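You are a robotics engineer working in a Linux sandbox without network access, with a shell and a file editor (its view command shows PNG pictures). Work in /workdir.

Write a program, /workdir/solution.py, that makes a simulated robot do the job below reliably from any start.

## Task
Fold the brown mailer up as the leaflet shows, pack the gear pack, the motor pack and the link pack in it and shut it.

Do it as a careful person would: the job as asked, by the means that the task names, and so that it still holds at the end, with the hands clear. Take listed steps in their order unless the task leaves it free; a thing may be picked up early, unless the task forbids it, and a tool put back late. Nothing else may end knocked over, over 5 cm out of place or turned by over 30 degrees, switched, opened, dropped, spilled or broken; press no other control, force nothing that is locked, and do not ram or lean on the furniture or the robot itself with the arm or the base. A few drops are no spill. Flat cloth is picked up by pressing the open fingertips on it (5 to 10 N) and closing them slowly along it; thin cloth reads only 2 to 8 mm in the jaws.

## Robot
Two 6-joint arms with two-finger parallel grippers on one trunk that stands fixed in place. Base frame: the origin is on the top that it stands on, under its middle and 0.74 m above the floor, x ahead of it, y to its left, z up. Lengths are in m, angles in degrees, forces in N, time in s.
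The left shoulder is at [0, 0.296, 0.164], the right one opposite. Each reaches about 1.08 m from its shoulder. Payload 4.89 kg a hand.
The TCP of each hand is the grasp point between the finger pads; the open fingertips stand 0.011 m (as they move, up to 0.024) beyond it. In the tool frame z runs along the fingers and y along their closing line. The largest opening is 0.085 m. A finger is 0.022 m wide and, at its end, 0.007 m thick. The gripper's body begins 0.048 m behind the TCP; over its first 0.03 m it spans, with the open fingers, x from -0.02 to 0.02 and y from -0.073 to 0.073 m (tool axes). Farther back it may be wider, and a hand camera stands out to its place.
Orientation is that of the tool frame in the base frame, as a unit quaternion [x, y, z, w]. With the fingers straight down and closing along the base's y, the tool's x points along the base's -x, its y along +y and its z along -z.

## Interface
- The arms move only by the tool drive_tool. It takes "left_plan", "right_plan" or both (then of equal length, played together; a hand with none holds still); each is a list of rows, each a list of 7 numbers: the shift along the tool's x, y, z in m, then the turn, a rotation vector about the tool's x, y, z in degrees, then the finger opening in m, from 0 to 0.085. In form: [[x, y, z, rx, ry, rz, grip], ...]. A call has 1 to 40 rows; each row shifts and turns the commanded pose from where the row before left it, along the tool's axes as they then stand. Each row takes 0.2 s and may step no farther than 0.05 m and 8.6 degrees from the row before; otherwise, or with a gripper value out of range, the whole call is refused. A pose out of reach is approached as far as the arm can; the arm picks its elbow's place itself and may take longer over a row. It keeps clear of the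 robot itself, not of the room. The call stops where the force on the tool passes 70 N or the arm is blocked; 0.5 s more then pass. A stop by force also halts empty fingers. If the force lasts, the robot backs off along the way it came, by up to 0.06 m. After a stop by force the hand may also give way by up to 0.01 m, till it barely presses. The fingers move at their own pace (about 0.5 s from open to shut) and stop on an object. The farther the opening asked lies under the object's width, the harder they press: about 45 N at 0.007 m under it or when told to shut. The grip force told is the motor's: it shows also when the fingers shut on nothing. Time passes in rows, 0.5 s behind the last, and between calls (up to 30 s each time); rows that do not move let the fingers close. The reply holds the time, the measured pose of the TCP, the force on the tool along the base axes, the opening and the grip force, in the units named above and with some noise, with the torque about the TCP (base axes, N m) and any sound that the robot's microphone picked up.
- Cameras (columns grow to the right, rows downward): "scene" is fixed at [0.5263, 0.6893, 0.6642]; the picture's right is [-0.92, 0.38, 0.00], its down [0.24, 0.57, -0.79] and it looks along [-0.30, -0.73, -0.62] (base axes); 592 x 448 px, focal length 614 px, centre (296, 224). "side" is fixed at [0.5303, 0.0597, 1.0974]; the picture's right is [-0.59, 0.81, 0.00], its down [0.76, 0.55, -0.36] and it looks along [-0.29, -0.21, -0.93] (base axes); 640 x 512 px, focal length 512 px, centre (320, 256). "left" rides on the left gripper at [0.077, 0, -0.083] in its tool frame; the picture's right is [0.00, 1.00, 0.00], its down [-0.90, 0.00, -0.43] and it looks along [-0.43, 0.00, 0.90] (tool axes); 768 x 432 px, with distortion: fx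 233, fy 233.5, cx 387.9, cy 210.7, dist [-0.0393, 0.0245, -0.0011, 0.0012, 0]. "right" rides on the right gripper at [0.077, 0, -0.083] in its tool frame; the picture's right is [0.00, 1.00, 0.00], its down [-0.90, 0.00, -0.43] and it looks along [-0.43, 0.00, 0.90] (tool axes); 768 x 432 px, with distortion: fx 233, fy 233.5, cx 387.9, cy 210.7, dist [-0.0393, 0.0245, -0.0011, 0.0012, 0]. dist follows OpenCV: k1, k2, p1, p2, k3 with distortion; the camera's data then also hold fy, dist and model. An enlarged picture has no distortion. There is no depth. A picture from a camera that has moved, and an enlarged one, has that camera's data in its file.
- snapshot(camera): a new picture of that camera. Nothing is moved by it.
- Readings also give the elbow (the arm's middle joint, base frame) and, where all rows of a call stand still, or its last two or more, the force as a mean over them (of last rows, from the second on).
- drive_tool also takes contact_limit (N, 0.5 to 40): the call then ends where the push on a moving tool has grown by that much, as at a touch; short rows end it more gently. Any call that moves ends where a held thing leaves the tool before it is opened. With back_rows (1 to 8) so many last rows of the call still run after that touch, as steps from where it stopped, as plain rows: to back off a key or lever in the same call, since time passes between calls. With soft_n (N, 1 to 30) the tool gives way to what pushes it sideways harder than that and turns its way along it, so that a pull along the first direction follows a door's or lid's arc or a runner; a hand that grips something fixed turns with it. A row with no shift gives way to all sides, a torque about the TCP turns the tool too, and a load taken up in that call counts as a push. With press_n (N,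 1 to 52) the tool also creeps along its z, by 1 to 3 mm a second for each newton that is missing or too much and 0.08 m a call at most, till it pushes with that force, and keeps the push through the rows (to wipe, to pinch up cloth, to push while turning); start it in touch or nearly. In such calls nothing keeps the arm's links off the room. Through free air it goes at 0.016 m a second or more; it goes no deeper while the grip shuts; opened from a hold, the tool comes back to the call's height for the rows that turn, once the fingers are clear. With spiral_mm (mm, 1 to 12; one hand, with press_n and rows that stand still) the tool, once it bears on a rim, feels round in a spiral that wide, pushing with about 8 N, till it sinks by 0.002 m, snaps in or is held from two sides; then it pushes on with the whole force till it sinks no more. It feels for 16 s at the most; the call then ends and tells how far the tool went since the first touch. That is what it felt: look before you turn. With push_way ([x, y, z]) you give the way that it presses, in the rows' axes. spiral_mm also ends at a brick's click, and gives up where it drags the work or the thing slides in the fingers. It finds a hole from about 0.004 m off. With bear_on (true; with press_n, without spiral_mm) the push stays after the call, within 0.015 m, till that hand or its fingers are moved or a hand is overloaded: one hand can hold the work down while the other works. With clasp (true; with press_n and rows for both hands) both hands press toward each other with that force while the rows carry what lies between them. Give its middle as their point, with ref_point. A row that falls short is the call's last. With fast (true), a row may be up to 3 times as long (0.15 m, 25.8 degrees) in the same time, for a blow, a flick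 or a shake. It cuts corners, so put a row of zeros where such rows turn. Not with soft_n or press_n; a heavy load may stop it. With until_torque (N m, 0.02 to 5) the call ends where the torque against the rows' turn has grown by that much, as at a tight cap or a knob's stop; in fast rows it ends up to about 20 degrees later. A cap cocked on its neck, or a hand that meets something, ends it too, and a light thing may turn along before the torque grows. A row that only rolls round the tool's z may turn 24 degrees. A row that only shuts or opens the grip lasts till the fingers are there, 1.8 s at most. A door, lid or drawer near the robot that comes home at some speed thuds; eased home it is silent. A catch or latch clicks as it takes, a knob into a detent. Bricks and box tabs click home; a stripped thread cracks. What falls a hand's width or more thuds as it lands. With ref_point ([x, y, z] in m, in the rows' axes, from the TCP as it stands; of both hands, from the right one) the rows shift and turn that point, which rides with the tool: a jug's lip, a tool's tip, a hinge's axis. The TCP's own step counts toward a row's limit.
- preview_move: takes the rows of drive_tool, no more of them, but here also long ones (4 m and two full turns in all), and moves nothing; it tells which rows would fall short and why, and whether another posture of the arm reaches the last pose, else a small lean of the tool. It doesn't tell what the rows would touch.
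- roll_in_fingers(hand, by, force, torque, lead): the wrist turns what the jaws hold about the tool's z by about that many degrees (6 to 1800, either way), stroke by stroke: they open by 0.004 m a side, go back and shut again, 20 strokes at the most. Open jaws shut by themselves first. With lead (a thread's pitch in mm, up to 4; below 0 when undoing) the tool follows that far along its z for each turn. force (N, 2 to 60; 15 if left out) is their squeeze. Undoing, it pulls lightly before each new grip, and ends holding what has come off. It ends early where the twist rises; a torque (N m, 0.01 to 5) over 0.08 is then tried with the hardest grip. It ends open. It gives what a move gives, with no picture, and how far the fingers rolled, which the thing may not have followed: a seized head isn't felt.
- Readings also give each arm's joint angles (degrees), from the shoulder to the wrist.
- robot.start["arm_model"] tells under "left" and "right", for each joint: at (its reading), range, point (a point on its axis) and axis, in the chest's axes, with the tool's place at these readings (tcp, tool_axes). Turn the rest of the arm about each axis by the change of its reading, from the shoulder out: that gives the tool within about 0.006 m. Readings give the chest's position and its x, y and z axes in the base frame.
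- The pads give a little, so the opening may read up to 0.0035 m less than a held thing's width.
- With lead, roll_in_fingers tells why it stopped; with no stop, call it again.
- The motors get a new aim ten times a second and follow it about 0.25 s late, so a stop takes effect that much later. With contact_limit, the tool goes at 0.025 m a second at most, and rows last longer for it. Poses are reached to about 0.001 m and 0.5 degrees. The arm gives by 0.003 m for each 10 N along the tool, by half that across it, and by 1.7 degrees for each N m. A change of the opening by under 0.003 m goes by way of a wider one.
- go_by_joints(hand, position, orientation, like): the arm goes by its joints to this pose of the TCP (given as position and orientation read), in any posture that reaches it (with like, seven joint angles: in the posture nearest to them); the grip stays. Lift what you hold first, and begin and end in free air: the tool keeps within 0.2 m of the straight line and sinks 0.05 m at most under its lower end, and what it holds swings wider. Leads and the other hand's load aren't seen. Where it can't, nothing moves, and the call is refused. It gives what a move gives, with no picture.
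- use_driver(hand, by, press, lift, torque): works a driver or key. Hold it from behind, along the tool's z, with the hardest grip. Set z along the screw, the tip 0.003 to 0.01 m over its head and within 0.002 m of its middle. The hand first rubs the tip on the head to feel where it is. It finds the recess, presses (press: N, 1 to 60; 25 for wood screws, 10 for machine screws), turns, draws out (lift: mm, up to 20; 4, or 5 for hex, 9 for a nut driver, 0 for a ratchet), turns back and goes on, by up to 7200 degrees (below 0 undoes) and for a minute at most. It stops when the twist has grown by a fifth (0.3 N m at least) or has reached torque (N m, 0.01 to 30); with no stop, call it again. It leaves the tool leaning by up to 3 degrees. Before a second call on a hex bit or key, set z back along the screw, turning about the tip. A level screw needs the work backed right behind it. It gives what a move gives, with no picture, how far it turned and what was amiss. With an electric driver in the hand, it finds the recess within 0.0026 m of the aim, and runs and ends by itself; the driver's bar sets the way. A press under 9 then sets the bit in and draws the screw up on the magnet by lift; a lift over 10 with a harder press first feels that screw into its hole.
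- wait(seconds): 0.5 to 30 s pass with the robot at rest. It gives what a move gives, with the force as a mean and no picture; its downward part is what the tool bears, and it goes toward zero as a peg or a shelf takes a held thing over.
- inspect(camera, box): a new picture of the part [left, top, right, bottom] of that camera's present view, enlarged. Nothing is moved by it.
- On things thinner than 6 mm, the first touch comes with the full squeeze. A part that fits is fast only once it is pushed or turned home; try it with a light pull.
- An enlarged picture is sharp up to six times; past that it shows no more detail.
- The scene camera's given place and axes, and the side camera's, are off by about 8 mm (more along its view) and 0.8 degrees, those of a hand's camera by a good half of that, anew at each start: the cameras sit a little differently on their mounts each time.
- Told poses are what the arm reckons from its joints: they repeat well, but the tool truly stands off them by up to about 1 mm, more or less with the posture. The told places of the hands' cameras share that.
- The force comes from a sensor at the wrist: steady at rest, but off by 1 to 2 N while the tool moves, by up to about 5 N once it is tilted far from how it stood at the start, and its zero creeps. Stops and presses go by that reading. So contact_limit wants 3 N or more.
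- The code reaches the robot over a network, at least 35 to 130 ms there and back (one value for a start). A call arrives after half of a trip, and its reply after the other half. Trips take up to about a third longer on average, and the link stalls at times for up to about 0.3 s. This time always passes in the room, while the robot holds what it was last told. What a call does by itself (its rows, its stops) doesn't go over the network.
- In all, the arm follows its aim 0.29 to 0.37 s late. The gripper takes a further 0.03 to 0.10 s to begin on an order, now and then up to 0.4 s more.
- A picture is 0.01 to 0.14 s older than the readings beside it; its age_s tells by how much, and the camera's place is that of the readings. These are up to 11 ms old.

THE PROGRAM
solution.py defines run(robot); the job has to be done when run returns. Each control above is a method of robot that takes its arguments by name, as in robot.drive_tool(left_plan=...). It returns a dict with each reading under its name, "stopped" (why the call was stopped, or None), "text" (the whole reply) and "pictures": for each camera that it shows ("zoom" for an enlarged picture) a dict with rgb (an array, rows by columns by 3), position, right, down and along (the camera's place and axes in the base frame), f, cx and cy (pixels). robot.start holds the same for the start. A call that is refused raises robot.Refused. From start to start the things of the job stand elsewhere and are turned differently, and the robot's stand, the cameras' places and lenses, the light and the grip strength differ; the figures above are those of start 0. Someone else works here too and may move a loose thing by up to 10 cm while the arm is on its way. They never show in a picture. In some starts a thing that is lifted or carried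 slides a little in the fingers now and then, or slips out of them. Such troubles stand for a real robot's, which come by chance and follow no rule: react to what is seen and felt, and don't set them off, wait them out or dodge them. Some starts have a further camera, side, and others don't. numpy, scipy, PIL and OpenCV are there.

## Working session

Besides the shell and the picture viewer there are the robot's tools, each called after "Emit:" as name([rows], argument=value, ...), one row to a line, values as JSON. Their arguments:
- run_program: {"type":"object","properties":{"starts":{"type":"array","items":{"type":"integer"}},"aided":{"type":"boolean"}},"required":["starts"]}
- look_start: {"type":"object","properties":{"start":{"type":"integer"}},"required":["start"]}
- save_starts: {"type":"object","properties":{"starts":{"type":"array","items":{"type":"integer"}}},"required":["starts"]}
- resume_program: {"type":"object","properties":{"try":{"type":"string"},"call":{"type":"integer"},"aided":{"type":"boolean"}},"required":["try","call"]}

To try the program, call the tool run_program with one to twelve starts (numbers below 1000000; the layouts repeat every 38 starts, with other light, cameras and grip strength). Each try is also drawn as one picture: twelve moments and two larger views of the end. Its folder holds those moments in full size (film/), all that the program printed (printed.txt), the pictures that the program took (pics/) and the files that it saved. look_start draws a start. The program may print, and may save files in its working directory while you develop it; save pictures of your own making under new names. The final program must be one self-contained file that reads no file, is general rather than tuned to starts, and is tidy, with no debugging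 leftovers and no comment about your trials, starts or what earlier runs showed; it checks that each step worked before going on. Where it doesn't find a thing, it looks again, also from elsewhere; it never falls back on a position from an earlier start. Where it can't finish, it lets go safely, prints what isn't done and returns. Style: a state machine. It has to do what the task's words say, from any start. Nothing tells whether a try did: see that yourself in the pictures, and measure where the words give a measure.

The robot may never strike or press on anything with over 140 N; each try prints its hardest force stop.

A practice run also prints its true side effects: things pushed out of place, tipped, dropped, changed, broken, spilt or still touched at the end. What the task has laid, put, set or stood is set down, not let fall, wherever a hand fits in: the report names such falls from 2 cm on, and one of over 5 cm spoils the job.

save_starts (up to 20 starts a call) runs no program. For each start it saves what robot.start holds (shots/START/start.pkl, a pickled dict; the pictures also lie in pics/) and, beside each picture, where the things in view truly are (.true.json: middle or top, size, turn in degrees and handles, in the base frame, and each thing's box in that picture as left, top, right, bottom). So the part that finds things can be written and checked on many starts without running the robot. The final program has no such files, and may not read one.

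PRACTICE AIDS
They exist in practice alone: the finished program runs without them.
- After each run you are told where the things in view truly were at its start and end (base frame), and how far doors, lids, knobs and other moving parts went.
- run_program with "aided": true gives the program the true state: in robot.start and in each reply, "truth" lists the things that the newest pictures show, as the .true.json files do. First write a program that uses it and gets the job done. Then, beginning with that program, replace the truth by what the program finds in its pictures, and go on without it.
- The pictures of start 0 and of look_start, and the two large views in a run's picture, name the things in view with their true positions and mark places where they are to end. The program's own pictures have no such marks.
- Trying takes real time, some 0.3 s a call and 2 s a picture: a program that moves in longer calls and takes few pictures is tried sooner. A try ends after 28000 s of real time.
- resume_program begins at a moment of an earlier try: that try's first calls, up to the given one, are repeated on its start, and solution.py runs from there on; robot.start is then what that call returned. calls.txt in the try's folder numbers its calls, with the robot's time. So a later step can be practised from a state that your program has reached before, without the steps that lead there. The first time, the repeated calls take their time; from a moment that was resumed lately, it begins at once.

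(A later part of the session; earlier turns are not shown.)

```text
truly, at the start (base frame, m): brown mailer middle [0.275, -0.031, 0.002], turned 109.0 degrees; gear pack middle [0.305, -0.382, 0.008], turned 16.0 degrees; brown mailer inside top [0.272, -0.033, 0.003], turned 109.0 degrees; motor pack middle [0.335, 0.234, 0.009], turned -129.0 degrees; link pack middle [0.249, 0.383, 0.008], turned 22.0 degrees; brown mailer left front ear middle [0.416, -0.126, 0.002], turned to -0.0 degrees (shut 90.0, open 0.0); brown mailer front wall middle [0.373, 0.002, 0.002], turned to 0.0 degrees (shut 90.0, open 0.0); brown mailer right front ear middle [0.327, 0.129, 0.002], turned to -0.0 degrees (shut 90.0, open 0.0); brown mailer left wall top middle [0.336, -0.206, 0.002], turned to 0.0 degrees (shut 90.0, open 0.0); brown mailer left outer wall middle [0.323, -0.168, 0.002], turned to 0.0 degrees (shut 90.0, open 0.0); brown mailer left inner wall middle [0.349, -0.243, 0.002], turned to 0.0 degrees (shut 90.0, open 0.0); brown mailer right wall top middle [0.215, 0.143, 0.002], turned to 0.0 degrees (shut 90.0, open 0.0); brown mailer right outer wall middle [0.228, 0.106, 0.002], turned to -0.0 degrees (shut 90.0, open 0.0); brown mailer right inner wall middle [0.202, 0.18, 0.002], turned to 0.0 degrees (shut 90.0, open 0.0)
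truly, at the end (base frame, m): brown mailer middle [0.324, -0.001, 0.002], turned -85.0 degrees; gear pack middle [0.334, -0.054, 0.011], turned 6.0 degrees; brown mailer inside top [0.328, 0.0, 0.003], turned -85.0 degrees; motor pack middle [0.323, 0.058, 0.012], turned 4.0 degrees; link pack middle [0.328, 0.0, 0.011], turned 6.0 degrees; brown mailer left wall top middle [0.315, 0.104, 0.075], turned to 89.9 degrees (shut 90.0, open 0.0); brown mailer right wall top middle [0.334, -0.106, 0.075], turned to 85.4 degrees (shut 90.0, open 0.0); brown mailer right front ear middle [0.298, -0.109, 0.036], turned to 89.6 degrees (shut 90.0, open 0.0); brown mailer left lid wing middle [0.318, 0.095, 0.046], turned to 92.9 degrees (shut 90.0, open 0.0); brown mailer right lid wing middle [0.335, -0.096, 0.045], turned to 92.5 degrees (shut 90.0, open 0.0); brown mailer left outer wall middle [0.315, 0.107, 0.038], turned to 89.6 degrees (shut 90.0, open 0.0); brown mailer right outer wall middle [0.334, -0.109, 0.038], turned to 89.6 degrees (shut 90.0, open 0.0); brown mailer left inner wall middle [0.316, 0.1, 0.039], turned to 89.5 degrees (shut 90.0, open 0.0); brown mailer right inner wall middle [0.333, -0.102, 0.039], turned to 94.0 degrees (shut 90.0, open 0.0); brown mailer left front ear middle [0.28, 0.101, 0.036], turned to 89.6 degrees (shut 90.0, open 0.0); brown mailer left back ear middle [0.352, 0.107, 0.037], turned to 89.6 degrees (shut 90.0, open 0.0)
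truly, parts that move: brown mailer left front ear turns from 90 (shut) to 0 (open) degrees: -0 at the start, -76.2 to 149.9 on the way, 89.6 at the end; brown mailer front wall turns from 90 (shut) to 0 (open) degrees: 0 at the start, 0 to 160.8 on the way, 90.9 at the end; brown mailer right front ear turns from 90 (shut) to 0 (open) degrees: -0 at the start, -76.2 to 150.2 on the way, 89.6 at the end; brown mailer left wall top turns from 90 (shut) to 0 (open) degrees: 0 at the start, 0 to 90.8 on the way, 89.9 at the end; brown mailer left outer wall turns from 90 (shut) to 0 (open) degrees: 0 at the start, -0.1 to 90.4 on the way, 89.6 at the end; brown mailer left inner wall turns from 90 (shut) to 0 (open) degrees: 0 at the start, -0.5 to 111.1 on the way, 89.5 at the end; brown mailer right wall top turns from 90 (shut) to 0 (open) degrees: 0 at the start, -0.1 to 86.5 on the way, 85.4 at the end; brown mailer right outer wall turns from 90 (shut) to 0 (open) degrees: -0 at the start, -0.1 to 90.4 on the way, 89.6 at the end
The mailer is folded, packed and shut.

start 489: the program ran to its end; ended at 669 s after 356 calls; force stops 0; side effects: none; picture: runs/054_start489/film.png
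truly, at the start (base frame, m): brown mailer middle [0.188, -0.002, 0.002], turned 123.0 degrees; gear pack middle [0.217, -0.434, 0.008], turned 168.0 degrees; brown mailer inside top [0.185, -0.004, 0.003], turned 123.0 degrees; motor pack middle [0.252, 0.32, 0.009], turned -167.0 degrees; link pack middle [0.028, 0.286, 0.008], turned 157.0 degrees; brown mailer left front ear middle [0.347, -0.061, 0.002], turned to -0.0 degrees (shut 90.0, open 0.0); brown mailer left inner wall middle [0.31, -0.191, 0.002], turned to 0.0 degrees (shut 90.0, open 0.0); brown mailer left wall top middle [0.288, -0.158, 0.002], turned to 0.0 degrees (shut 90.0, open 0.0); brown mailer left outer wall middle [0.267, -0.124, 0.002], turned to 0.0 degrees (shut 90.0, open 0.0); brown mailer front wall middle [0.275, 0.053, 0.002], turned to 0.0 degrees (shut 90.0, open 0.0)
truly, at the end (base frame, m): brown mailer middle [0.306, 0.011, 0.002], turned -90.0 degrees; gear pack middle [0.31, -0.042, 0.011], turned 180.0 degrees; brown mailer inside top [0.31, 0.011, 0.003], turned -90.0 degrees; motor pack middle [0.308, 0.068, 0.012], turned 178.0 degrees; brown mailer left wall top middle [0.306, 0.116, 0.074], turned to 91.2 degrees (shut 90.0, open 0.0); brown mailer right wall top middle [0.305, -0.094, 0.075], turned to 88.6 degrees (shut 90.0, open 0.0); brown mailer left lid wing middle [0.308, 0.108, 0.046], turned to 91.3 degrees (shut 90.0, open 0.0); brown mailer left outer wall middle [0.306, 0.12, 0.038], turned to 89.6 degrees (shut 90.0, open 0.0); brown mailer right lid wing middle [0.308, -0.084, 0.046], turned to 93.4 degrees (shut 90.0, open 0.0); brown mailer left inner wall middle [0.306, 0.113, 0.038], turned to 88.3 degrees (shut 90.0, open 0.0); brown mailer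 left front ear middle [0.271, 0.116, 0.036], turned to 89.6 degrees (shut 90.0, open 0.0); brown mailer right outer wall middle [0.305, -0.097, 0.038], turned to 89.6 degrees (shut 90.0, open 0.0); brown mailer right inner wall middle [0.305, -0.09, 0.039], turned to 90.9 degrees (shut 90.0, open 0.0); brown mailer right front ear middle [0.27, -0.094, 0.036], turned to 89.6 degrees (shut 90.0, open 0.0); brown mailer left back ear middle [0.343, 0.116, 0.037], turned to 89.6 degrees (shut 90.0, open 0.0); brown mailer right back ear middle [0.342, -0.094, 0.037], turned to 89.6 degrees (shut 90.0, open 0.0)
truly, parts that move: brown mailer left front ear turns from 90 (shut) to 0 (open) degrees: -0 at the start, -76.8 to 149.9 on the way, 89.6 at the end; brown mailer left inner wall turns from 90 (shut) to 0 (open) degrees: 0 at the start, -0.4 to 110.9 on the way, 88.3 at the end; brown mailer left wall top turns from 90 (shut) to 0 (open) degrees: 0 at the start, 0 to 92.3 on the way, 91.2 at the end; brown mailer left outer wall turns from 90 (shut) to 0 (open) degrees: 0 at the start, -0.1 to 90.4 on the way, 89.6 at the end; brown mailer front wall turns from 90 (shut) to 0 (open) degrees: 0 at the start, 0 to 161 on the way, 90.8 at the end; brown mailer right front ear turns from 90 (shut) to 0 (open) degrees: -0 at the start, -76.8 to 151.5 on the way, 89.6 at the end; brown mailer left back ear turns from 90 (shut) to 0 (open) degrees: 0 at the start, -78 to 148.3 on the way, 89.6 at the end; brown mailer right outer wall turns from 90 (shut) to 0 (open) degrees: -0 at the start, -0.1 to 90.4 on the way, 89.6 at the end
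Trouble with raising the front wall: the fingers did not close on the motor pack
The mailer is folded, packed and shut.

start 472: the program ran to its end; ended at 795 s after 424 calls; force stops 0; side effects: none; picture: runs/054_start472/film.png
truly, at the start (base frame, m): brown mailer middle [0.14, 0.007, 0.002], turned -86.0 degrees; gear pack middle [0.207, 0.366, 0.008], turned -22.0 degrees; brown mailer inside top [0.144, 0.007, 0.003], turned -86.0 degrees; motor pack middle [0.241, -0.38, 0.009], turned 120.0 degrees; link pack middle [0.31, -0.278, 0.008], turned 72.0 degrees; leaflet middle [0.573, -0.04, 0.133], turned -88.0 degrees; brown mailer tuck flap middle [0.441, 0.026, 0.002], turned to -0.0 degrees (shut 90.0, open 0.0); brown mailer lid middle [0.344, 0.02, 0.002], turned to 0.0 degrees (shut 90.0, open 0.0); brown mailer left lid wing middle [0.336, 0.145, 0.002], turned to 0.0 degrees (shut 90.0, open 0.0); brown mailer right lid wing middle [0.352, -0.104, 0.002], turned to 0.0 degrees (shut 90.0, open 0.0); brown mailer back wall middle [0.243, 0.014, 0.002], turned to 0.0 degrees (shut 90.0, open 0.0)
truly, at the end (base frame, m): brown mailer middle [0.337, 0.01, 0.002], turned -89.0 degrees; brown mailer inside top [0.341, 0.01, 0.003], turned -89.0 degrees; motor pack middle [0.342, 0.069, 0.012], turned 180.0 degrees; link pack middle [0.338, 0.013, 0.011], turned -180.0 degrees; brown mailer left wall top middle [0.336, 0.115, 0.074], turned to 93.9 degrees (shut 90.0, open 0.0); brown mailer right wall top middle [0.338, -0.095, 0.074], turned to 93.0 degrees (shut 90.0, open 0.0); brown mailer left lid wing middle [0.336, 0.106, 0.046], turned to 92.1 degrees (shut 90.0, open 0.0); brown mailer left outer wall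 middle [0.336, 0.118, 0.038], turned to 89.6 degrees (shut 90.0, open 0.0); brown mailer left front ear middle [0.299, 0.115, 0.037], turned to 89.6 degrees (shut 90.0, open 0.0); brown mailer left inner wall middle [0.336, 0.111, 0.038], turned to 85.6 degrees (shut 90.0, open 0.0); brown mailer right lid wing middle [0.338, -0.087, 0.046], turned to 90.6 degrees (shut 90.0, open 0.0); brown mailer right front ear middle [0.302, -0.096, 0.037], turned to 89.6 degrees (shut 90.0, open 0.0); brown mailer right outer wall middle [0.338, -0.099, 0.038], turned to 89.6 degrees (shut 90.0, open 0.0); brown mailer right inner wall middle [0.338, -0.091, 0.038], turned to 86.4 degrees (shut 90.0, open 0.0); brown mailer left back ear middle [0.372, 0.115, 0.036], turned to 89.6 degrees (shut 90.0, open 0.0); brown mailer right back ear middle [0.374, -0.095, 0.036], turned to 89.6 degrees (shut 90.0, open 0.0)
truly, parts that move: brown mailer tuck flap turns from 90 (shut) to 0 (open) degrees: -0 at the start, -0 to 115.8 on the way, 89.7 at the end; brown mailer lid turns from 90 (shut) to 0 (open) degrees: 0 at the start, -84.4 to 90 on the way, 90 at the end; brown mailer left lid wing turns from 90 (shut) to 0 (open) degrees: 0 at the start, 0 to 159.4 on the way, 92.1 at the end; brown mailer right lid wing turns from 90 (shut) to 0 (open) degrees: 0 at the start, -0.6 to 157 on the way, 90.6 at the end; brown mailer back wall turns from 90 (shut) to 0 (open) degrees: 0 at the start, -0.1 to 161.9 on the way, 90.7 at the end; brown mailer right back ear turns from 90 (shut) to 0 (open) degrees: 0 at the start, -78.8 to 148.6 on the way, 89.6 at the end; brown mailer left back ear turns from 90 (shut) to 0 (open) degrees: 0 at the start, -78.8 to 147.3 on the way, 89.6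 at the end; brown mailer right inner wall turns from 90 (shut) to 0 (open) degrees: 0 at the start, -0.1 to 120.3 on the way, 86.4 at the end
The mailer is folded, packed and shut.
```

```bash
cd /workdir && cat dev/ends.py && python3 dev/ends.py 054; ls runs/054_start489 runs/054_start489/pics runs/054_start472/pics | head -150; for s in runs/054_*; do echo $s; cat $s/printed.txt; done
```

```text
"""dev/ends.py RUN: last look into the box and last picture of each start -> /tmp/ends.png"""
import sys,glob,json,numpy as np
from PIL import Image,ImageDraw
tiles=[]
for r in sorted(glob.glob(f'runs/{sys.argv[1]}_*')):
    pics=sorted(glob.glob(r+'/pics/*_left.png')+glob.glob(r+'/pics/*_right.png'))
    best=None
    for p in pics:
        j=json.load(open(p[:-4]+'.json')); pos=j['position']
        if abs(pos[2]-0.244)<0.006 and abs(pos[1])<0.06: best=p
    t=Image.new('RGB',(420,220))
    if best: t.paste(Image.open(best).crop((274,40,494,220)).resize((240,196)),(0,20))
    t.paste(Image.open(pics[-1]).crop((300,120,480,320)),(240,20))
    ImageDraw.Draw(t).text((4,4),r[5:]+' '+(best or '')[-13:]); tiles.append(t)
W=Image.new('RGB',(420*3,220*((len(tiles)+2)//3)))
for k,t in enumerate(tiles): W.paste(t,(420*(k%3),220*(k//3)))
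W.save('/tmp/ends.png')
runs/054_start472/pics:
000_left.json
000_left.png
000_right.json
000_right.png
000_scene.json
000_scene.png
000_side.json
000_side.png
003_left.json
003_left.png
004_right.json
004_right.png
007_left.json
007_left.png
008_right.json
008_right.png
011_left.json
011_left.png
012_right.json
012_right.png
015_left.json
015_left.png
029_left.json
029_left.png
033_right.json
033_right.png
047_right.json
047_right.png
050_left.json
050_left.png
051_right.json
051_right.png
069_left.json
069_left.png
070_right.json
070_right.png
086_left.json
086_left.png
087_right.json
087_right.png
102_left.json
102_left.png
103_right.json
103_right.png
108_right.json
108_right.png
129_left.json
129_left.png
130_right.json
130_right.png
141_left.json
141_left.png
142_right.json
142_right.png
183_left.json
183_left.png
184_right.json
184_right.png
194_left.json
194_left.png
195_right.json
195_right.png
214_left.json
214_left.png
215_right.json
215_right.png
233_left.json
233_left.png
234_right.json
234_right.png
243_left.json
243_left.png
244_right.json
244_right.png
271_left.json
271_left.png
272_right.json
272_right.png
297_left.json
297_left.png
298_right.json
298_right.png
322_left.json
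322_left.png
323_right.json
323_right.png
345_left.json
345_left.png
346_right.json
346_right.png
349_right.json
349_right.png
352_right.json
352_right.png
363_right.json
363_right.png
365_right.json
365_right.png
376_right.json
376_right.png
378_right.json
378_right.png
390_right.json
390_right.png
392_right.json
392_right.png
403_right.json
403_right.png
405_right.json
405_right.png
417_right.json
417_right.png
419_left.json
419_left.png
420_right.json
420_right.png
428_left.json
428_left.png
429_right.json
429_right.png
441_left.json
441_left.png
442_right.json
442_right.png
455_left.json
455_left.png
456_right.json
456_right.png
476_left.json
476_left.png
477_right.json
477_right.png

runs/054_start489:
calls.txt
film
film.png
pics
printed.txt
solution.py

runs/054_start489/pics:
000_left.json
000_left.png
000_right.json
000_right.png
000_scene.json
000_scene.png
000_side.json
runs/054_start456
The mailer is folded, packed and shut.
runs/054_start458
The mailer is folded, packed and shut.
runs/054_start460
The mailer is folded, packed and shut.
runs/054_start461
The mailer is folded, packed and shut.
runs/054_start462
The mailer is folded, packed and shut.
runs/054_start463
The mailer is folded, packed and shut.
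runs/054_start464
The mailer is folded, packed and shut.
runs/054_start465
The mailer is folded, packed and shut.
runs/054_start468
The mailer is folded, packed and shut.
runs/054_start469
The mailer is folded, packed and shut.
runs/054_start472
The mailer is folded, packed and shut.
runs/054_start489
Trouble with raising the front wall: the fingers did not close on the motor pack
The mailer is folded, packed and shut.
```

View /tmp/ends.png

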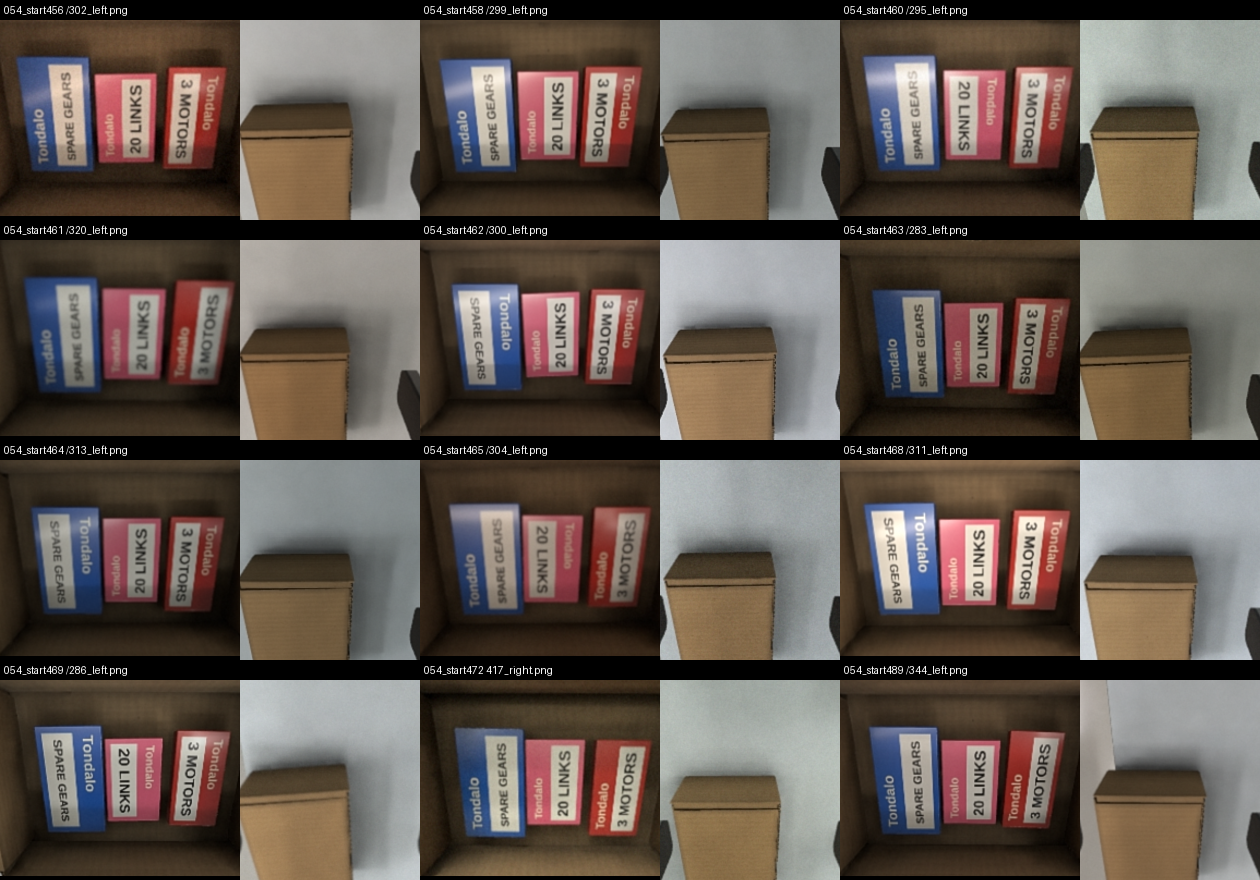

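Emit:
run_program(starts=[470,471,473,474,475,476,477,479,480,481,482,483])

```text
start 470: the program ran to its end; ended at 604 s after 303 calls; force stops 0; side effects: none; picture: runs/055_start470/film.png
truly, at the start (base frame, m): brown mailer middle [0.279, -0.125, 0.002], turned 98.0 degrees; gear pack middle [0.328, -0.473, 0.008], turned 110.0 degrees; brown mailer inside top [0.275, -0.126, 0.003], turned 98.0 degrees; motor pack middle [0.368, 0.306, 0.009], turned 29.0 degrees; link pack middle [0.105, 0.211, 0.008], turned -30.0 degrees; brown mailer left front ear middle [0.398, -0.245, 0.002], turned to -0.0 degrees (shut 90.0, open 0.0); brown mailer left inner wall middle [0.309, -0.347, 0.002], turned to 0.0 degrees (shut 90.0, open 0.0); brown mailer right front ear middle [0.362, 0.022, 0.002], turned to -0.0 degrees (shut 90.0, open 0.0); brown mailer left wall top middle [0.304, -0.308, 0.002], turned to 0.0 degrees (shut 90.0, open 0.0); brown mailer left outer wall middle [0.298, -0.269, 0.002], turned to 0.0 degrees (shut 90.0, open 0.0); brown mailer front wall middle [0.381, -0.111, 0.002], turned to 0.0 degrees (shut 90.0, open 0.0)
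truly, at the end (base frame, m): brown mailer middle [0.327, 0.003, 0.002], turned -92.0 degrees; gear pack middle [0.329, -0.05, 0.011], turned 178.0 degrees; brown mailer inside top [0.331, 0.003, 0.003], turned -92.0 degrees; motor pack middle [0.336, 0.063, 0.012], turned 179.0 degrees; link pack middle [0.328, 0.006, 0.011], turned -2.0 degrees; brown mailer right wall top middle [0.323, -0.102, 0.075], turned to 85.4 degrees (shut 90.0, open 0.0); brown mailer left wall top middle [0.33, 0.108, 0.074], turned to 90.9 degrees (shut 90.0, open 0.0); brown mailer right lid wing middle [0.325, -0.093, 0.046], turned to 91.9 degrees (shut 90.0, open 0.0); brown mailer left lid wing middle [0.332, 0.099, 0.046], turned to 91.0 degrees (shut 90.0, open 0.0); brown mailer right outer wall middle [0.323, -0.106, 0.038], turned to 89.6 degrees (shut 90.0, open 0.0); brown mailer left front ear middle [0.295, 0.109, 0.036], turned to 89.6 degrees (shut 90.0, open 0.0); brown mailer left outer wall middle [0.331, 0.111, 0.038], turned to 89.6 degrees (shut 90.0, open 0.0); brown mailer right inner wall middle [0.323, -0.098, 0.039], turned to 94.0 degrees (shut 90.0, open 0.0); brown mailer right front ear middle [0.287, -0.101, 0.036], turned to 89.6 degrees (shut 90.0, open 0.0); brown mailer left inner wall middle [0.33, 0.104, 0.038], turned to 88.5 degrees (shut 90.0, open 0.0); brown mailer right back ear middle [0.359, -0.104, 0.037], turned to 89.6 degrees (shut 90.0, open 0.0)
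truly, parts that move: brown mailer left front ear turns from 90 (shut) to 0 (open) degrees: -0 at the start, -76.3 to 150.3 on the way, 89.6 at the end; brown mailer left inner wall turns from 90 (shut) to 0 (open) degrees: 0 at the start, -0.6 to 109.3 on the way, 88.5 at the end; brown mailer right front ear turns from 90 (shut) to 0 (open) degrees: -0 at the start, -76.3 to 150.1 on the way, 89.6 at the end; brown mailer left wall top turns from 90 (shut) to 0 (open) degrees: 0 at the start, 0 to 91.4 on the way, 90.9 at the end; brown mailer left outer wall turns from 90 (shut) to 0 (open) degrees: 0 at the start, -0.1 to 90.4 on the way, 89.6 at the end; brown mailer front wall turns from 90 (shut) to 0 (open) degrees: 0 at the start, 0 to 160.8 on the way, 90.9 at the end; brown mailer right inner wall turns from 90 (shut) to 0 (open) degrees: 0 at the start, -0.3 to 120.3 on the way, 94 at the end; brown mailer left back ear turns from 90 (shut) to 0 (open) degrees: 0 at the start, -78 to 147.5 on the way, 89.6 at the end
The mailer is folded, packed and shut.

start 471: the program ran to its end; ended at 95 s after 84 calls; force stops 0; side effects: none; picture: runs/055_start471/film.png
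truly, at the start (base frame, m): brown mailer middle [0.279, 0.087, 0.002], turned 116.0 degrees; gear pack middle [0.1, -0.259, 0.008], turned -110.0 degrees; brown mailer inside top [0.276, 0.085, 0.003], turned 116.0 degrees; motor pack middle [0.297, 0.376, 0.009], turned 67.0 degrees; link pack middle [0.286, 0.534, 0.008], turned -144.0 degrees; brown mailer left front ear middle [0.431, 0.011, 0.002], turned to -0.0 degrees (shut 90.0, open 0.0); brown mailer left outer wall middle [0.344, -0.043, 0.002], turned to -0.0 degrees (shut 90.0, open 0.0); brown mailer left wall top middle [0.361, -0.078, 0.002], turned to 0.0 degrees (shut 90.0, open 0.0); brown mailer front wall middle [0.372, 0.133, 0.002], turned to 0.0 degrees (shut 90.0, open 0.0); brown mailer left inner wall middle [0.379, -0.114, 0.002], turned to 0.0 degrees (shut 90.0, open 0.0); brown mailer left back ear middle [0.248, -0.079, 0.002], turned to 0.0 degrees (shut 90.0, open 0.0); brown mailer back wall middle [0.187, 0.041, 0.002], turned to -0.0 degrees (shut 90.0, open 0.0); brown mailer right front ear middle [0.311, 0.253, 0.002], turned to -0.0 degrees (shut 90.0, open 0.0); brown mailer right outer wall middle [0.215, 0.217, 0.002], turned to -0.0 degrees (shut 90.0, open 0.0); brown mailer left lid wing middle [0.151, -0.115, 0.002], turned to 0.0 degrees (shut 90.0, open 0.0); brown mailer lid middle [0.096, -0.003, 0.002], turned to -0.0 degrees (shut 90.0, open 0.0)
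truly, at the end (base frame, m): brown mailer middle [0.279, 0.087, 0.002], turned 116.0 degrees; gear pack middle [0.1, -0.259, 0.008], turned -110.0 degrees; brown mailer inside top [0.276, 0.085, 0.003], turned 116.0 degrees; motor pack middle [0.297, 0.376, 0.009], turned 67.0 degrees; link pack middle [0.286, 0.534, 0.008], turned -144.0 degrees; brown mailer right front ear middle [0.311, 0.253, 0.002], turned to -0.0 degrees (shut 90.0, open 0.0); brown mailer front wall middle [0.372, 0.133, 0.002], turned to 0.0 degrees (shut 90.0, open 0.0); brown mailer left inner wall middle [0.379, -0.114, 0.002], turned to 0.0 degrees (shut 90.0, open 0.0); brown mailer left wall top middle [0.361, -0.078, 0.002], turned to 0.0 degrees (shut 90.0, open 0.0); brown mailer right outer wall middle [0.215, 0.217, 0.002], turned to -0.0 degrees (shut 90.0, open 0.0); brown mailer left back ear middle [0.248, -0.079, 0.002], turned to 0.0 degrees (shut 90.0, open 0.0); brown mailer right wall top middle [0.197, 0.253, 0.002], turned to 0.0 degrees (shut 90.0, open 0.0); brown mailer left outer wall middle [0.344, -0.043, 0.002], turned to -0.0 degrees (shut 90.0, open 0.0); brown mailer right inner wall middle [0.18, 0.288, 0.002], turned to 0.0 degrees (shut 90.0, open 0.0); brown mailer left lid wing middle [0.151, -0.115, 0.002], turned to 0.0 degrees (shut 90.0, open 0.0); brown mailer right back ear middle [0.128, 0.163, 0.002], turned to 0.0 degrees (shut 90.0, open 0.0)
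truly, parts that move: brown mailer left front ear turns from 90 (shut) to 0 (open) degrees: -0 at the start, -0 to -0 on the way, -0 at the end; brown mailer left outer wall turns from 90 (shut) to 0 (open) degrees: -0 at the start, -0 to -0 on the way, -0 at the end; brown mailer left wall top turns from 90 (shut) to 0 (open) degrees: 0 at the start, 0 to 0 on the way, 0 at the end; brown mailer front wall turns from 90 (shut) to 0 (open) degrees: 0 at the start, 0 to 0 on the way, 0 at the end; brown mailer left inner wall turns from 90 (shut) to 0 (open) degrees: 0 at the start, 0 to 0 on the way, 0 at the end; brown mailer left back ear turns from 90 (shut) to 0 (open) degrees: 0 at the start, 0 to 0 on the way, 0 at the end; brown mailer back wall turns from 90 (shut) to 0 (open) degrees: -0 at the start, -0 to -0 on the way, -0 at the end; brown mailer right front ear turns from 90 (shut) to 0 (open) degrees: -0 at the start, -0 to -0 on the way, -0 at the end
Trouble with finding the mailer and the packs: the pictures do not agree on where the mailer lies
Trouble with finding the mailer and the packs: the pictures do not agree on where the mailer lies
Trouble with finding the mailer and the packs: the pictures do not agree on where the mailer lies
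Trouble with finding the mailer and the packs: the pictures do not agree on where the mailer lies
Trouble with finding the mailer and the packs: the pictures do not agree on where the mailer lies
Trouble with finding the mailer and the packs: the pictures do not agree on where the mailer lies
Not done: finding the mailer and the packs, raising the front wall, raising the back wall, folding the right ears in, folding the left ears in, raising the left side wall, raising the right side wall, rolling the right inner wall over, rolling the left inner wall over, packing the gear pack, packing the motor pack, packing the link pack, raising the lid, folding the right wing in, folding the left wing in, tucking the lid in

start 473: the program ran to its end; ended at 671 s after 328 calls; force stops 0; side effects: none; picture: runs/055_start473/film.png
truly, at the start (base frame, m): brown mailer middle [0.267, -0.07, 0.002], turned 104.0 degrees; gear pack middle [0.196, -0.377, 0.008], turned 84.0 degrees; brown mailer inside top [0.263, -0.071, 0.003], turned 104.0 degrees; motor pack middle [0.082, 0.261, 0.009], turned -170.0 degrees; link pack middle [0.299, 0.257, 0.008], turned -12.0 degrees; brown mailer right front ear middle [0.334, 0.086, 0.002], turned to -0.0 degrees (shut 90.0, open 0.0); brown mailer left front ear middle [0.398, -0.176, 0.002], turned to -0.0 degrees (shut 90.0, open 0.0); brown mailer left inner wall middle [0.321, -0.287, 0.002], turned to 0.0 degrees (shut 90.0, open 0.0); brown mailer front wall middle [0.367, -0.045, 0.002], turned to 0.0 degrees (shut 90.0, open 0.0); brown mailer left wall top middle [0.311, -0.249, 0.002], turned to 0.0 degrees (shut 90.0, open 0.0)
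truly, at the end (base frame, m): brown mailer middle [0.327, -0.003, 0.002], turned -86.0 degrees; gear pack middle [0.335, -0.056, 0.011], turned -176.0 degrees; brown mailer inside top [0.331, -0.002, 0.003], turned -86.0 degrees; motor pack middle [0.327, 0.056, 0.012], turned -177.0 degrees; link pack middle [0.329, 0.0, 0.011], turned 5.0 degrees; brown mailer left wall top middle [0.32, 0.102, 0.074], turned to 92.6 degrees (shut 90.0, open 0.0); brown mailer right wall top middle [0.334, -0.108, 0.075], turned to 88.8 degrees (shut 90.0, open 0.0); brown mailer left lid wing middle [0.323, 0.093, 0.046], turned to 92.8 degrees (shut 90.0, open 0.0); brown mailer right lid wing middle [0.335, -0.098, 0.046], turned to 91.9 degrees (shut 90.0, open 0.0); brown mailer right front ear middle [0.298, -0.11, 0.036], turned to 89.6 degrees (shut 90.0, open 0.0); brown mailer left outer wall middle [0.32, 0.106, 0.038], turned to 89.6 degrees (shut 90.0, open 0.0); brown mailer right outer wall middle [0.334, -0.111, 0.038], turned to 89.6 degrees (shut 90.0, open 0.0); brown mailer left front ear middle [0.285, 0.1, 0.036], turned to 89.6 degrees (shut 90.0, open 0.0); brown mailer left inner wall middle [0.321, 0.099, 0.038], turned to 86.8 degrees (shut 90.0, open 0.0); brown mailer right inner wall middle [0.333, -0.104, 0.039], turned to 90.6 degrees (shut 90.0, open 0.0); brown mailer left back ear middle [0.357, 0.105, 0.037], turned to 89.6 degrees (shut 90.0, open 0.0)
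truly, parts that move: brown mailer right front ear turns from 90 (shut) to 0 (open) degrees: -0 at the start, -75.9 to 151 on the way, 89.6 at the end; brown mailer left front ear turns from 90 (shut) to 0 (open) degrees: -0 at the start, -75.9 to 150.6 on the way, 89.6 at the end; brown mailer left inner wall turns from 90 (shut) to 0 (open) degrees: 0 at the start, -0.8 to 109.7 on the way, 86.8 at the end; brown mailer front wall turns from 90 (shut) to 0 (open) degrees: 0 at the start, 0 to 160.7 on the way, 90.9 at the end; brown mailer left wall top turns from 90 (shut) to 0 (open) degrees: 0 at the start, 0 to 93 on the way, 92.6 at the end; brown mailer left outer wall turns from 90 (shut) to 0 (open) degrees: 0 at the start, -0.1 to 90.4 on the way, 89.6 at the end; brown mailer left back ear turns from 90 (shut) to 0 (open) degrees: 0 at the start, -77.9 to 147 on the way, 89.6 at the end; brown mailer right inner wall turns from 90 (shut) to 0 (open) degrees: 0 at the start, -0.5 to 120.6 on the way, 90.6 at the end
The mailer is folded, packed and shut.

start 474: the program ran to its end; ended at 628 s after 319 calls; force stops 1, the hardest at 70 N; side effects: none; picture: runs/055_start474/film.png
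truly, at the start (base frame, m): brown mailer middle [0.287, -0.113, 0.002], turned 110.0 degrees; gear pack middle [0.329, -0.514, 0.008], turned 113.0 degrees; brown mailer inside top [0.283, -0.114, 0.003], turned 110.0 degrees; motor pack middle [0.326, 0.222, 0.009], turned -99.0 degrees; link pack middle [0.133, 0.29, 0.008], turned 80.0 degrees; brown mailer left inner wall middle [0.363, -0.324, 0.002], turned to 0.0 degrees (shut 90.0, open 0.0); brown mailer left wall top middle [0.35, -0.287, 0.002], turned to 0.0 degrees (shut 90.0, open 0.0); brown mailer left front ear middle [0.429, -0.205, 0.002], turned to -0.0 degrees (shut 90.0, open 0.0); brown mailer left outer wall middle [0.336, -0.249, 0.002], turned to 0.0 degrees (shut 90.0, open 0.0); brown mailer left back ear middle [0.237, -0.274, 0.002], turned to 0.0 degrees (shut 90.0, open 0.0); brown mailer front wall middle [0.384, -0.078, 0.002], turned to 0.0 degrees (shut 90.0, open 0.0); brown mailer right front ear middle [0.337, 0.049, 0.002], turned to -0.0 degrees (shut 90.0, open 0.0); brown mailer left lid wing middle [0.136, -0.3, 0.002], turned to 0.0 degrees (shut 90.0, open 0.0); brown mailer back wall middle [0.19, -0.148, 0.002], turned to -0.0 degrees (shut 90.0, open 0.0)
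truly, at the end (base frame, m): brown mailer middle [0.326, -0.004, 0.002], turned -89.0 degrees; gear pack middle [0.33, -0.056, 0.011], turned -180.0 degrees; brown mailer inside top [0.33, -0.004, 0.003], turned -89.0 degrees; motor pack middle [0.33, 0.055, 0.012], turned 0.0 degrees; link pack middle [0.33, 0.001, 0.011], turned 179.0 degrees; brown mailer right wall top middle [0.327, -0.109, 0.075], turned to 90.7 degrees (shut 90.0, open 0.0); brown mailer left wall top middle [0.325, 0.101, 0.074], turned to 92.7 degrees (shut 90.0, open 0.0); brown mailer right lid wing middle [0.328, -0.1, 0.046], turned to 92.1 degrees (shut 90.0, open 0.0); brown mailer left lid wing middle [0.326, 0.092, 0.046], turned to 92.0 degrees (shut 90.0, open 0.0); brown mailer right outer wall middle [0.327, -0.112, 0.038], turned to 89.6 degrees (shut 90.0, open 0.0); brown mailer right front ear middle [0.291, -0.109, 0.036], turned to 89.6 degrees (shut 90.0, open 0.0); brown mailer left outer wall middle [0.325, 0.105, 0.038], turned to 89.6 degrees (shut 90.0, open 0.0); brown mailer right inner wall middle [0.327, -0.105, 0.038], turned to 88.8 degrees (shut 90.0, open 0.0); brown mailer left front ear middle [0.289, 0.101, 0.036], turned to 89.6 degrees (shut 90.0, open 0.0); brown mailer left inner wall middle [0.325, 0.098, 0.038], turned to 86.7 degrees (shut 90.0, open 0.0); brown mailer right back ear middle [0.363, -0.108, 0.037], turned to 89.6 degrees (shut 90.0, open 0.0)
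truly, parts that move: brown mailer left inner wall turns from 90 (shut) to 0 (open) degrees: 0 at the start, -0.9 to 111.3 on the way, 86.7 at the end; brown mailer left wall top turns from 90 (shut) to 0 (open) degrees: 0 at the start, 0 to 94.2 on the way, 92.7 at the end; brown mailer left front ear turns from 90 (shut) to 0 (open) degrees: -0 at the start, -76.7 to 150.7 on the way, 89.6 at the end; brown mailer left outer wall turns from 90 (shut) to 0 (open) degrees: 0 at the start, -0.1 to 90.3 on the way, 89.6 at the end; brown mailer left back ear turns from 90 (shut) to 0 (open) degrees: 0 at the start, -77.6 to 147.7 on the way, 89.6 at the end; brown mailer front wall turns from 90 (shut) to 0 (open) degrees: 0 at the start, 0 to 161 on the way, 90.7 at the end; brown mailer right front ear turns from 90 (shut) to 0 (open) degrees: -0 at the start, -76.7 to 149.6 on the way, 89.6 at the end; brown mailer left lid wing turns from 90 (shut) to 0 (open) degrees: 0 at the start, 0 to 159.3 on the way, 92 at the end
The mailer is folded, packed and shut.

start 475: the program ran to its end; ended at 624 s after 325 calls; force stops 0; side effects: none; picture: runs/055_start475/film.png
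truly, at the start (base frame, m): brown mailer middle [0.294, 0.0, 0.002], turned 101.0 degrees; gear pack middle [0.261, -0.406, 0.008], turned 73.0 degrees; brown mailer inside top [0.29, -0.001, 0.003], turned 101.0 degrees; motor pack middle [0.108, 0.204, 0.009], turned 45.0 degrees; link pack middle [0.272, 0.443, 0.008], turned 160.0 degrees; brown mailer left front ear middle [0.42, -0.113, 0.002], turned to -0.0 degrees (shut 90.0, open 0.0); brown mailer left inner wall middle [0.338, -0.22, 0.002], turned to 0.0 degrees (shut 90.0, open 0.0); brown mailer left wall top middle [0.33, -0.182, 0.002], turned to 0.0 degrees (shut 90.0, open 0.0); brown mailer left outer wall middle [0.322, -0.143, 0.002], turned to 0.0 degrees (shut 90.0, open 0.0); brown mailer right front ear middle [0.368, 0.152, 0.002], turned to -0.0 degrees (shut 90.0, open 0.0); brown mailer front wall middle [0.395, 0.02, 0.002], turned to 0.0 degrees (shut 90.0, open 0.0); brown mailer right inner wall middle [0.251, 0.22, 0.002], turned to 0.0 degrees (shut 90.0, open 0.0); brown mailer right wall top middle [0.258, 0.181, 0.002], turned to 0.0 degrees (shut 90.0, open 0.0); brown mailer right outer wall middle [0.266, 0.142, 0.002], turned to -0.0 degrees (shut 90.0, open 0.0); brown mailer left back ear middle [0.221, -0.153, 0.002], turned to 0.0 degrees (shut 90.0, open 0.0)
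truly, at the end (base frame, m): brown mailer middle [0.33, 0.001, 0.002], turned -87.0 degrees; gear pack middle [0.336, -0.05, 0.011], turned -177.0 degrees; brown mailer inside top [0.334, 0.001, 0.003], turned -87.0 degrees; motor pack middle [0.328, 0.059, 0.012], turned -179.0 degrees; link pack middle [0.333, 0.002, 0.011], turned -176.0 degrees; brown mailer left wall top middle [0.324, 0.106, 0.074], turned to 91.7 degrees (shut 90.0, open 0.0); brown mailer right wall top middle [0.337, -0.104, 0.075], turned to 88.6 degrees (shut 90.0, open 0.0); brown mailer left lid wing middle [0.326, 0.097, 0.046], turned to 91.9 degrees (shut 90.0, open 0.0); brown mailer left outer wall middle [0.324, 0.109, 0.038], turned to 89.6 degrees (shut 90.0, open 0.0); brown mailer right lid wing middle [0.338, -0.095, 0.046], turned to 91.5 degrees (shut 90.0, open 0.0); brown mailer right front ear middle [0.301, -0.107, 0.036], turned to 89.6 degrees (shut 90.0, open 0.0); brown mailer left front ear middle [0.288, 0.103, 0.036], turned to 89.6 degrees (shut 90.0, open 0.0); brown mailer left inner wall middle [0.324, 0.102, 0.038], turned to 87.7 degrees (shut 90.0, open 0.0); brown mailer right outer wall middle [0.337, -0.108, 0.038], turned to 89.6 degrees (shut 90.0, open 0.0); brown mailer right inner wall middle [0.336, -0.101, 0.039], turned to 90.9 degrees (shut 90.0, open 0.0); brown mailer left back ear middle [0.36, 0.108, 0.037], turned to 89.6 degrees (shut 90.0, open 0.0)
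truly, parts that move: brown mailer left front ear turns from 90 (shut) to 0 (open) degrees: -0 at the start, -75.9 to 149.4 on the way, 89.6 at the end; brown mailer left inner wall turns from 90 (shut) to 0 (open) degrees: 0 at the start, -0.6 to 109.5 on the way, 87.7 at the end; brown mailer left wall top turns from 90 (shut) to 0 (open) degrees: 0 at the start, 0 to 92.2 on the way, 91.7 at the end; brown mailer left outer wall turns from 90 (shut) to 0 (open) degrees: 0 at the start, -0.1 to 90.4 on the way, 89.6 at the end; brown mailer right front ear turns from 90 (shut) to 0 (open) degrees: -0 at the start, -75.9 to 150.2 on the way, 89.6 at the end; brown mailer front wall turns from 90 (shut) to 0 (open) degrees: 0 at the start, 0 to 160.7 on the way, 90.8 at the end; brown mailer right inner wall turns from 90 (shut) to 0 (open) degrees: 0 at the start, -0.8 to 121.4 on the way, 90.9 at the end; brown mailer right wall top turns from 90 (shut) to 0 (open) degrees: 0 at the start, 0 to 89.7 on the way, 88.6 at the end
Trouble with packing the motor pack: stopped in row 8 (left hand): the held thing left the tool; the commanded pose is now the measured one
The mailer is folded, packed and shut.

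start 476: the program ran to its end; ended at 627 s after 332 calls; force stops 0; side effects: none; picture: runs/055_start476/film.png
truly, at the start (base frame, m): brown mailer middle [0.273, -0.086, 0.002], turned 77.0 degrees; gear pack middle [0.299, -0.476, 0.008], turned -171.0 degrees; brown mailer inside top [0.269, -0.085, 0.003], turned 77.0 degrees; motor pack middle [0.186, 0.3, 0.009], turned -160.0 degrees; link pack middle [0.354, 0.281, 0.008], turned 175.0 degrees; brown mailer right front ear middle [0.402, 0.023, 0.002], turned to -0.0 degrees (shut 90.0, open 0.0); brown mailer left front ear middle [0.342, -0.24, 0.002], turned to -0.0 degrees (shut 90.0, open 0.0); brown mailer right inner wall middle [0.322, 0.133, 0.002], turned to 0.0 degrees (shut 90.0, open 0.0); brown mailer right wall top middle [0.314, 0.094, 0.002], turned to 0.0 degrees (shut 90.0, open 0.0); brown mailer front wall middle [0.373, -0.109, 0.002], turned to 0.0 degrees (shut 90.0, open 0.0); brown mailer right outer wall middle [0.305, 0.056, 0.002], turned to -0.0 degrees (shut 90.0, open 0.0); brown mailer left outer wall middle [0.24, -0.227, 0.002], turned to 0.0 degrees (shut 90.0, open 0.0); brown mailer left wall top middle [0.231, -0.266, 0.002], turned to 0.0 degrees (shut 90.0, open 0.0); brown mailer left inner wall middle [0.223, -0.304, 0.002], turned to 0.0 degrees (shut 90.0, open 0.0)
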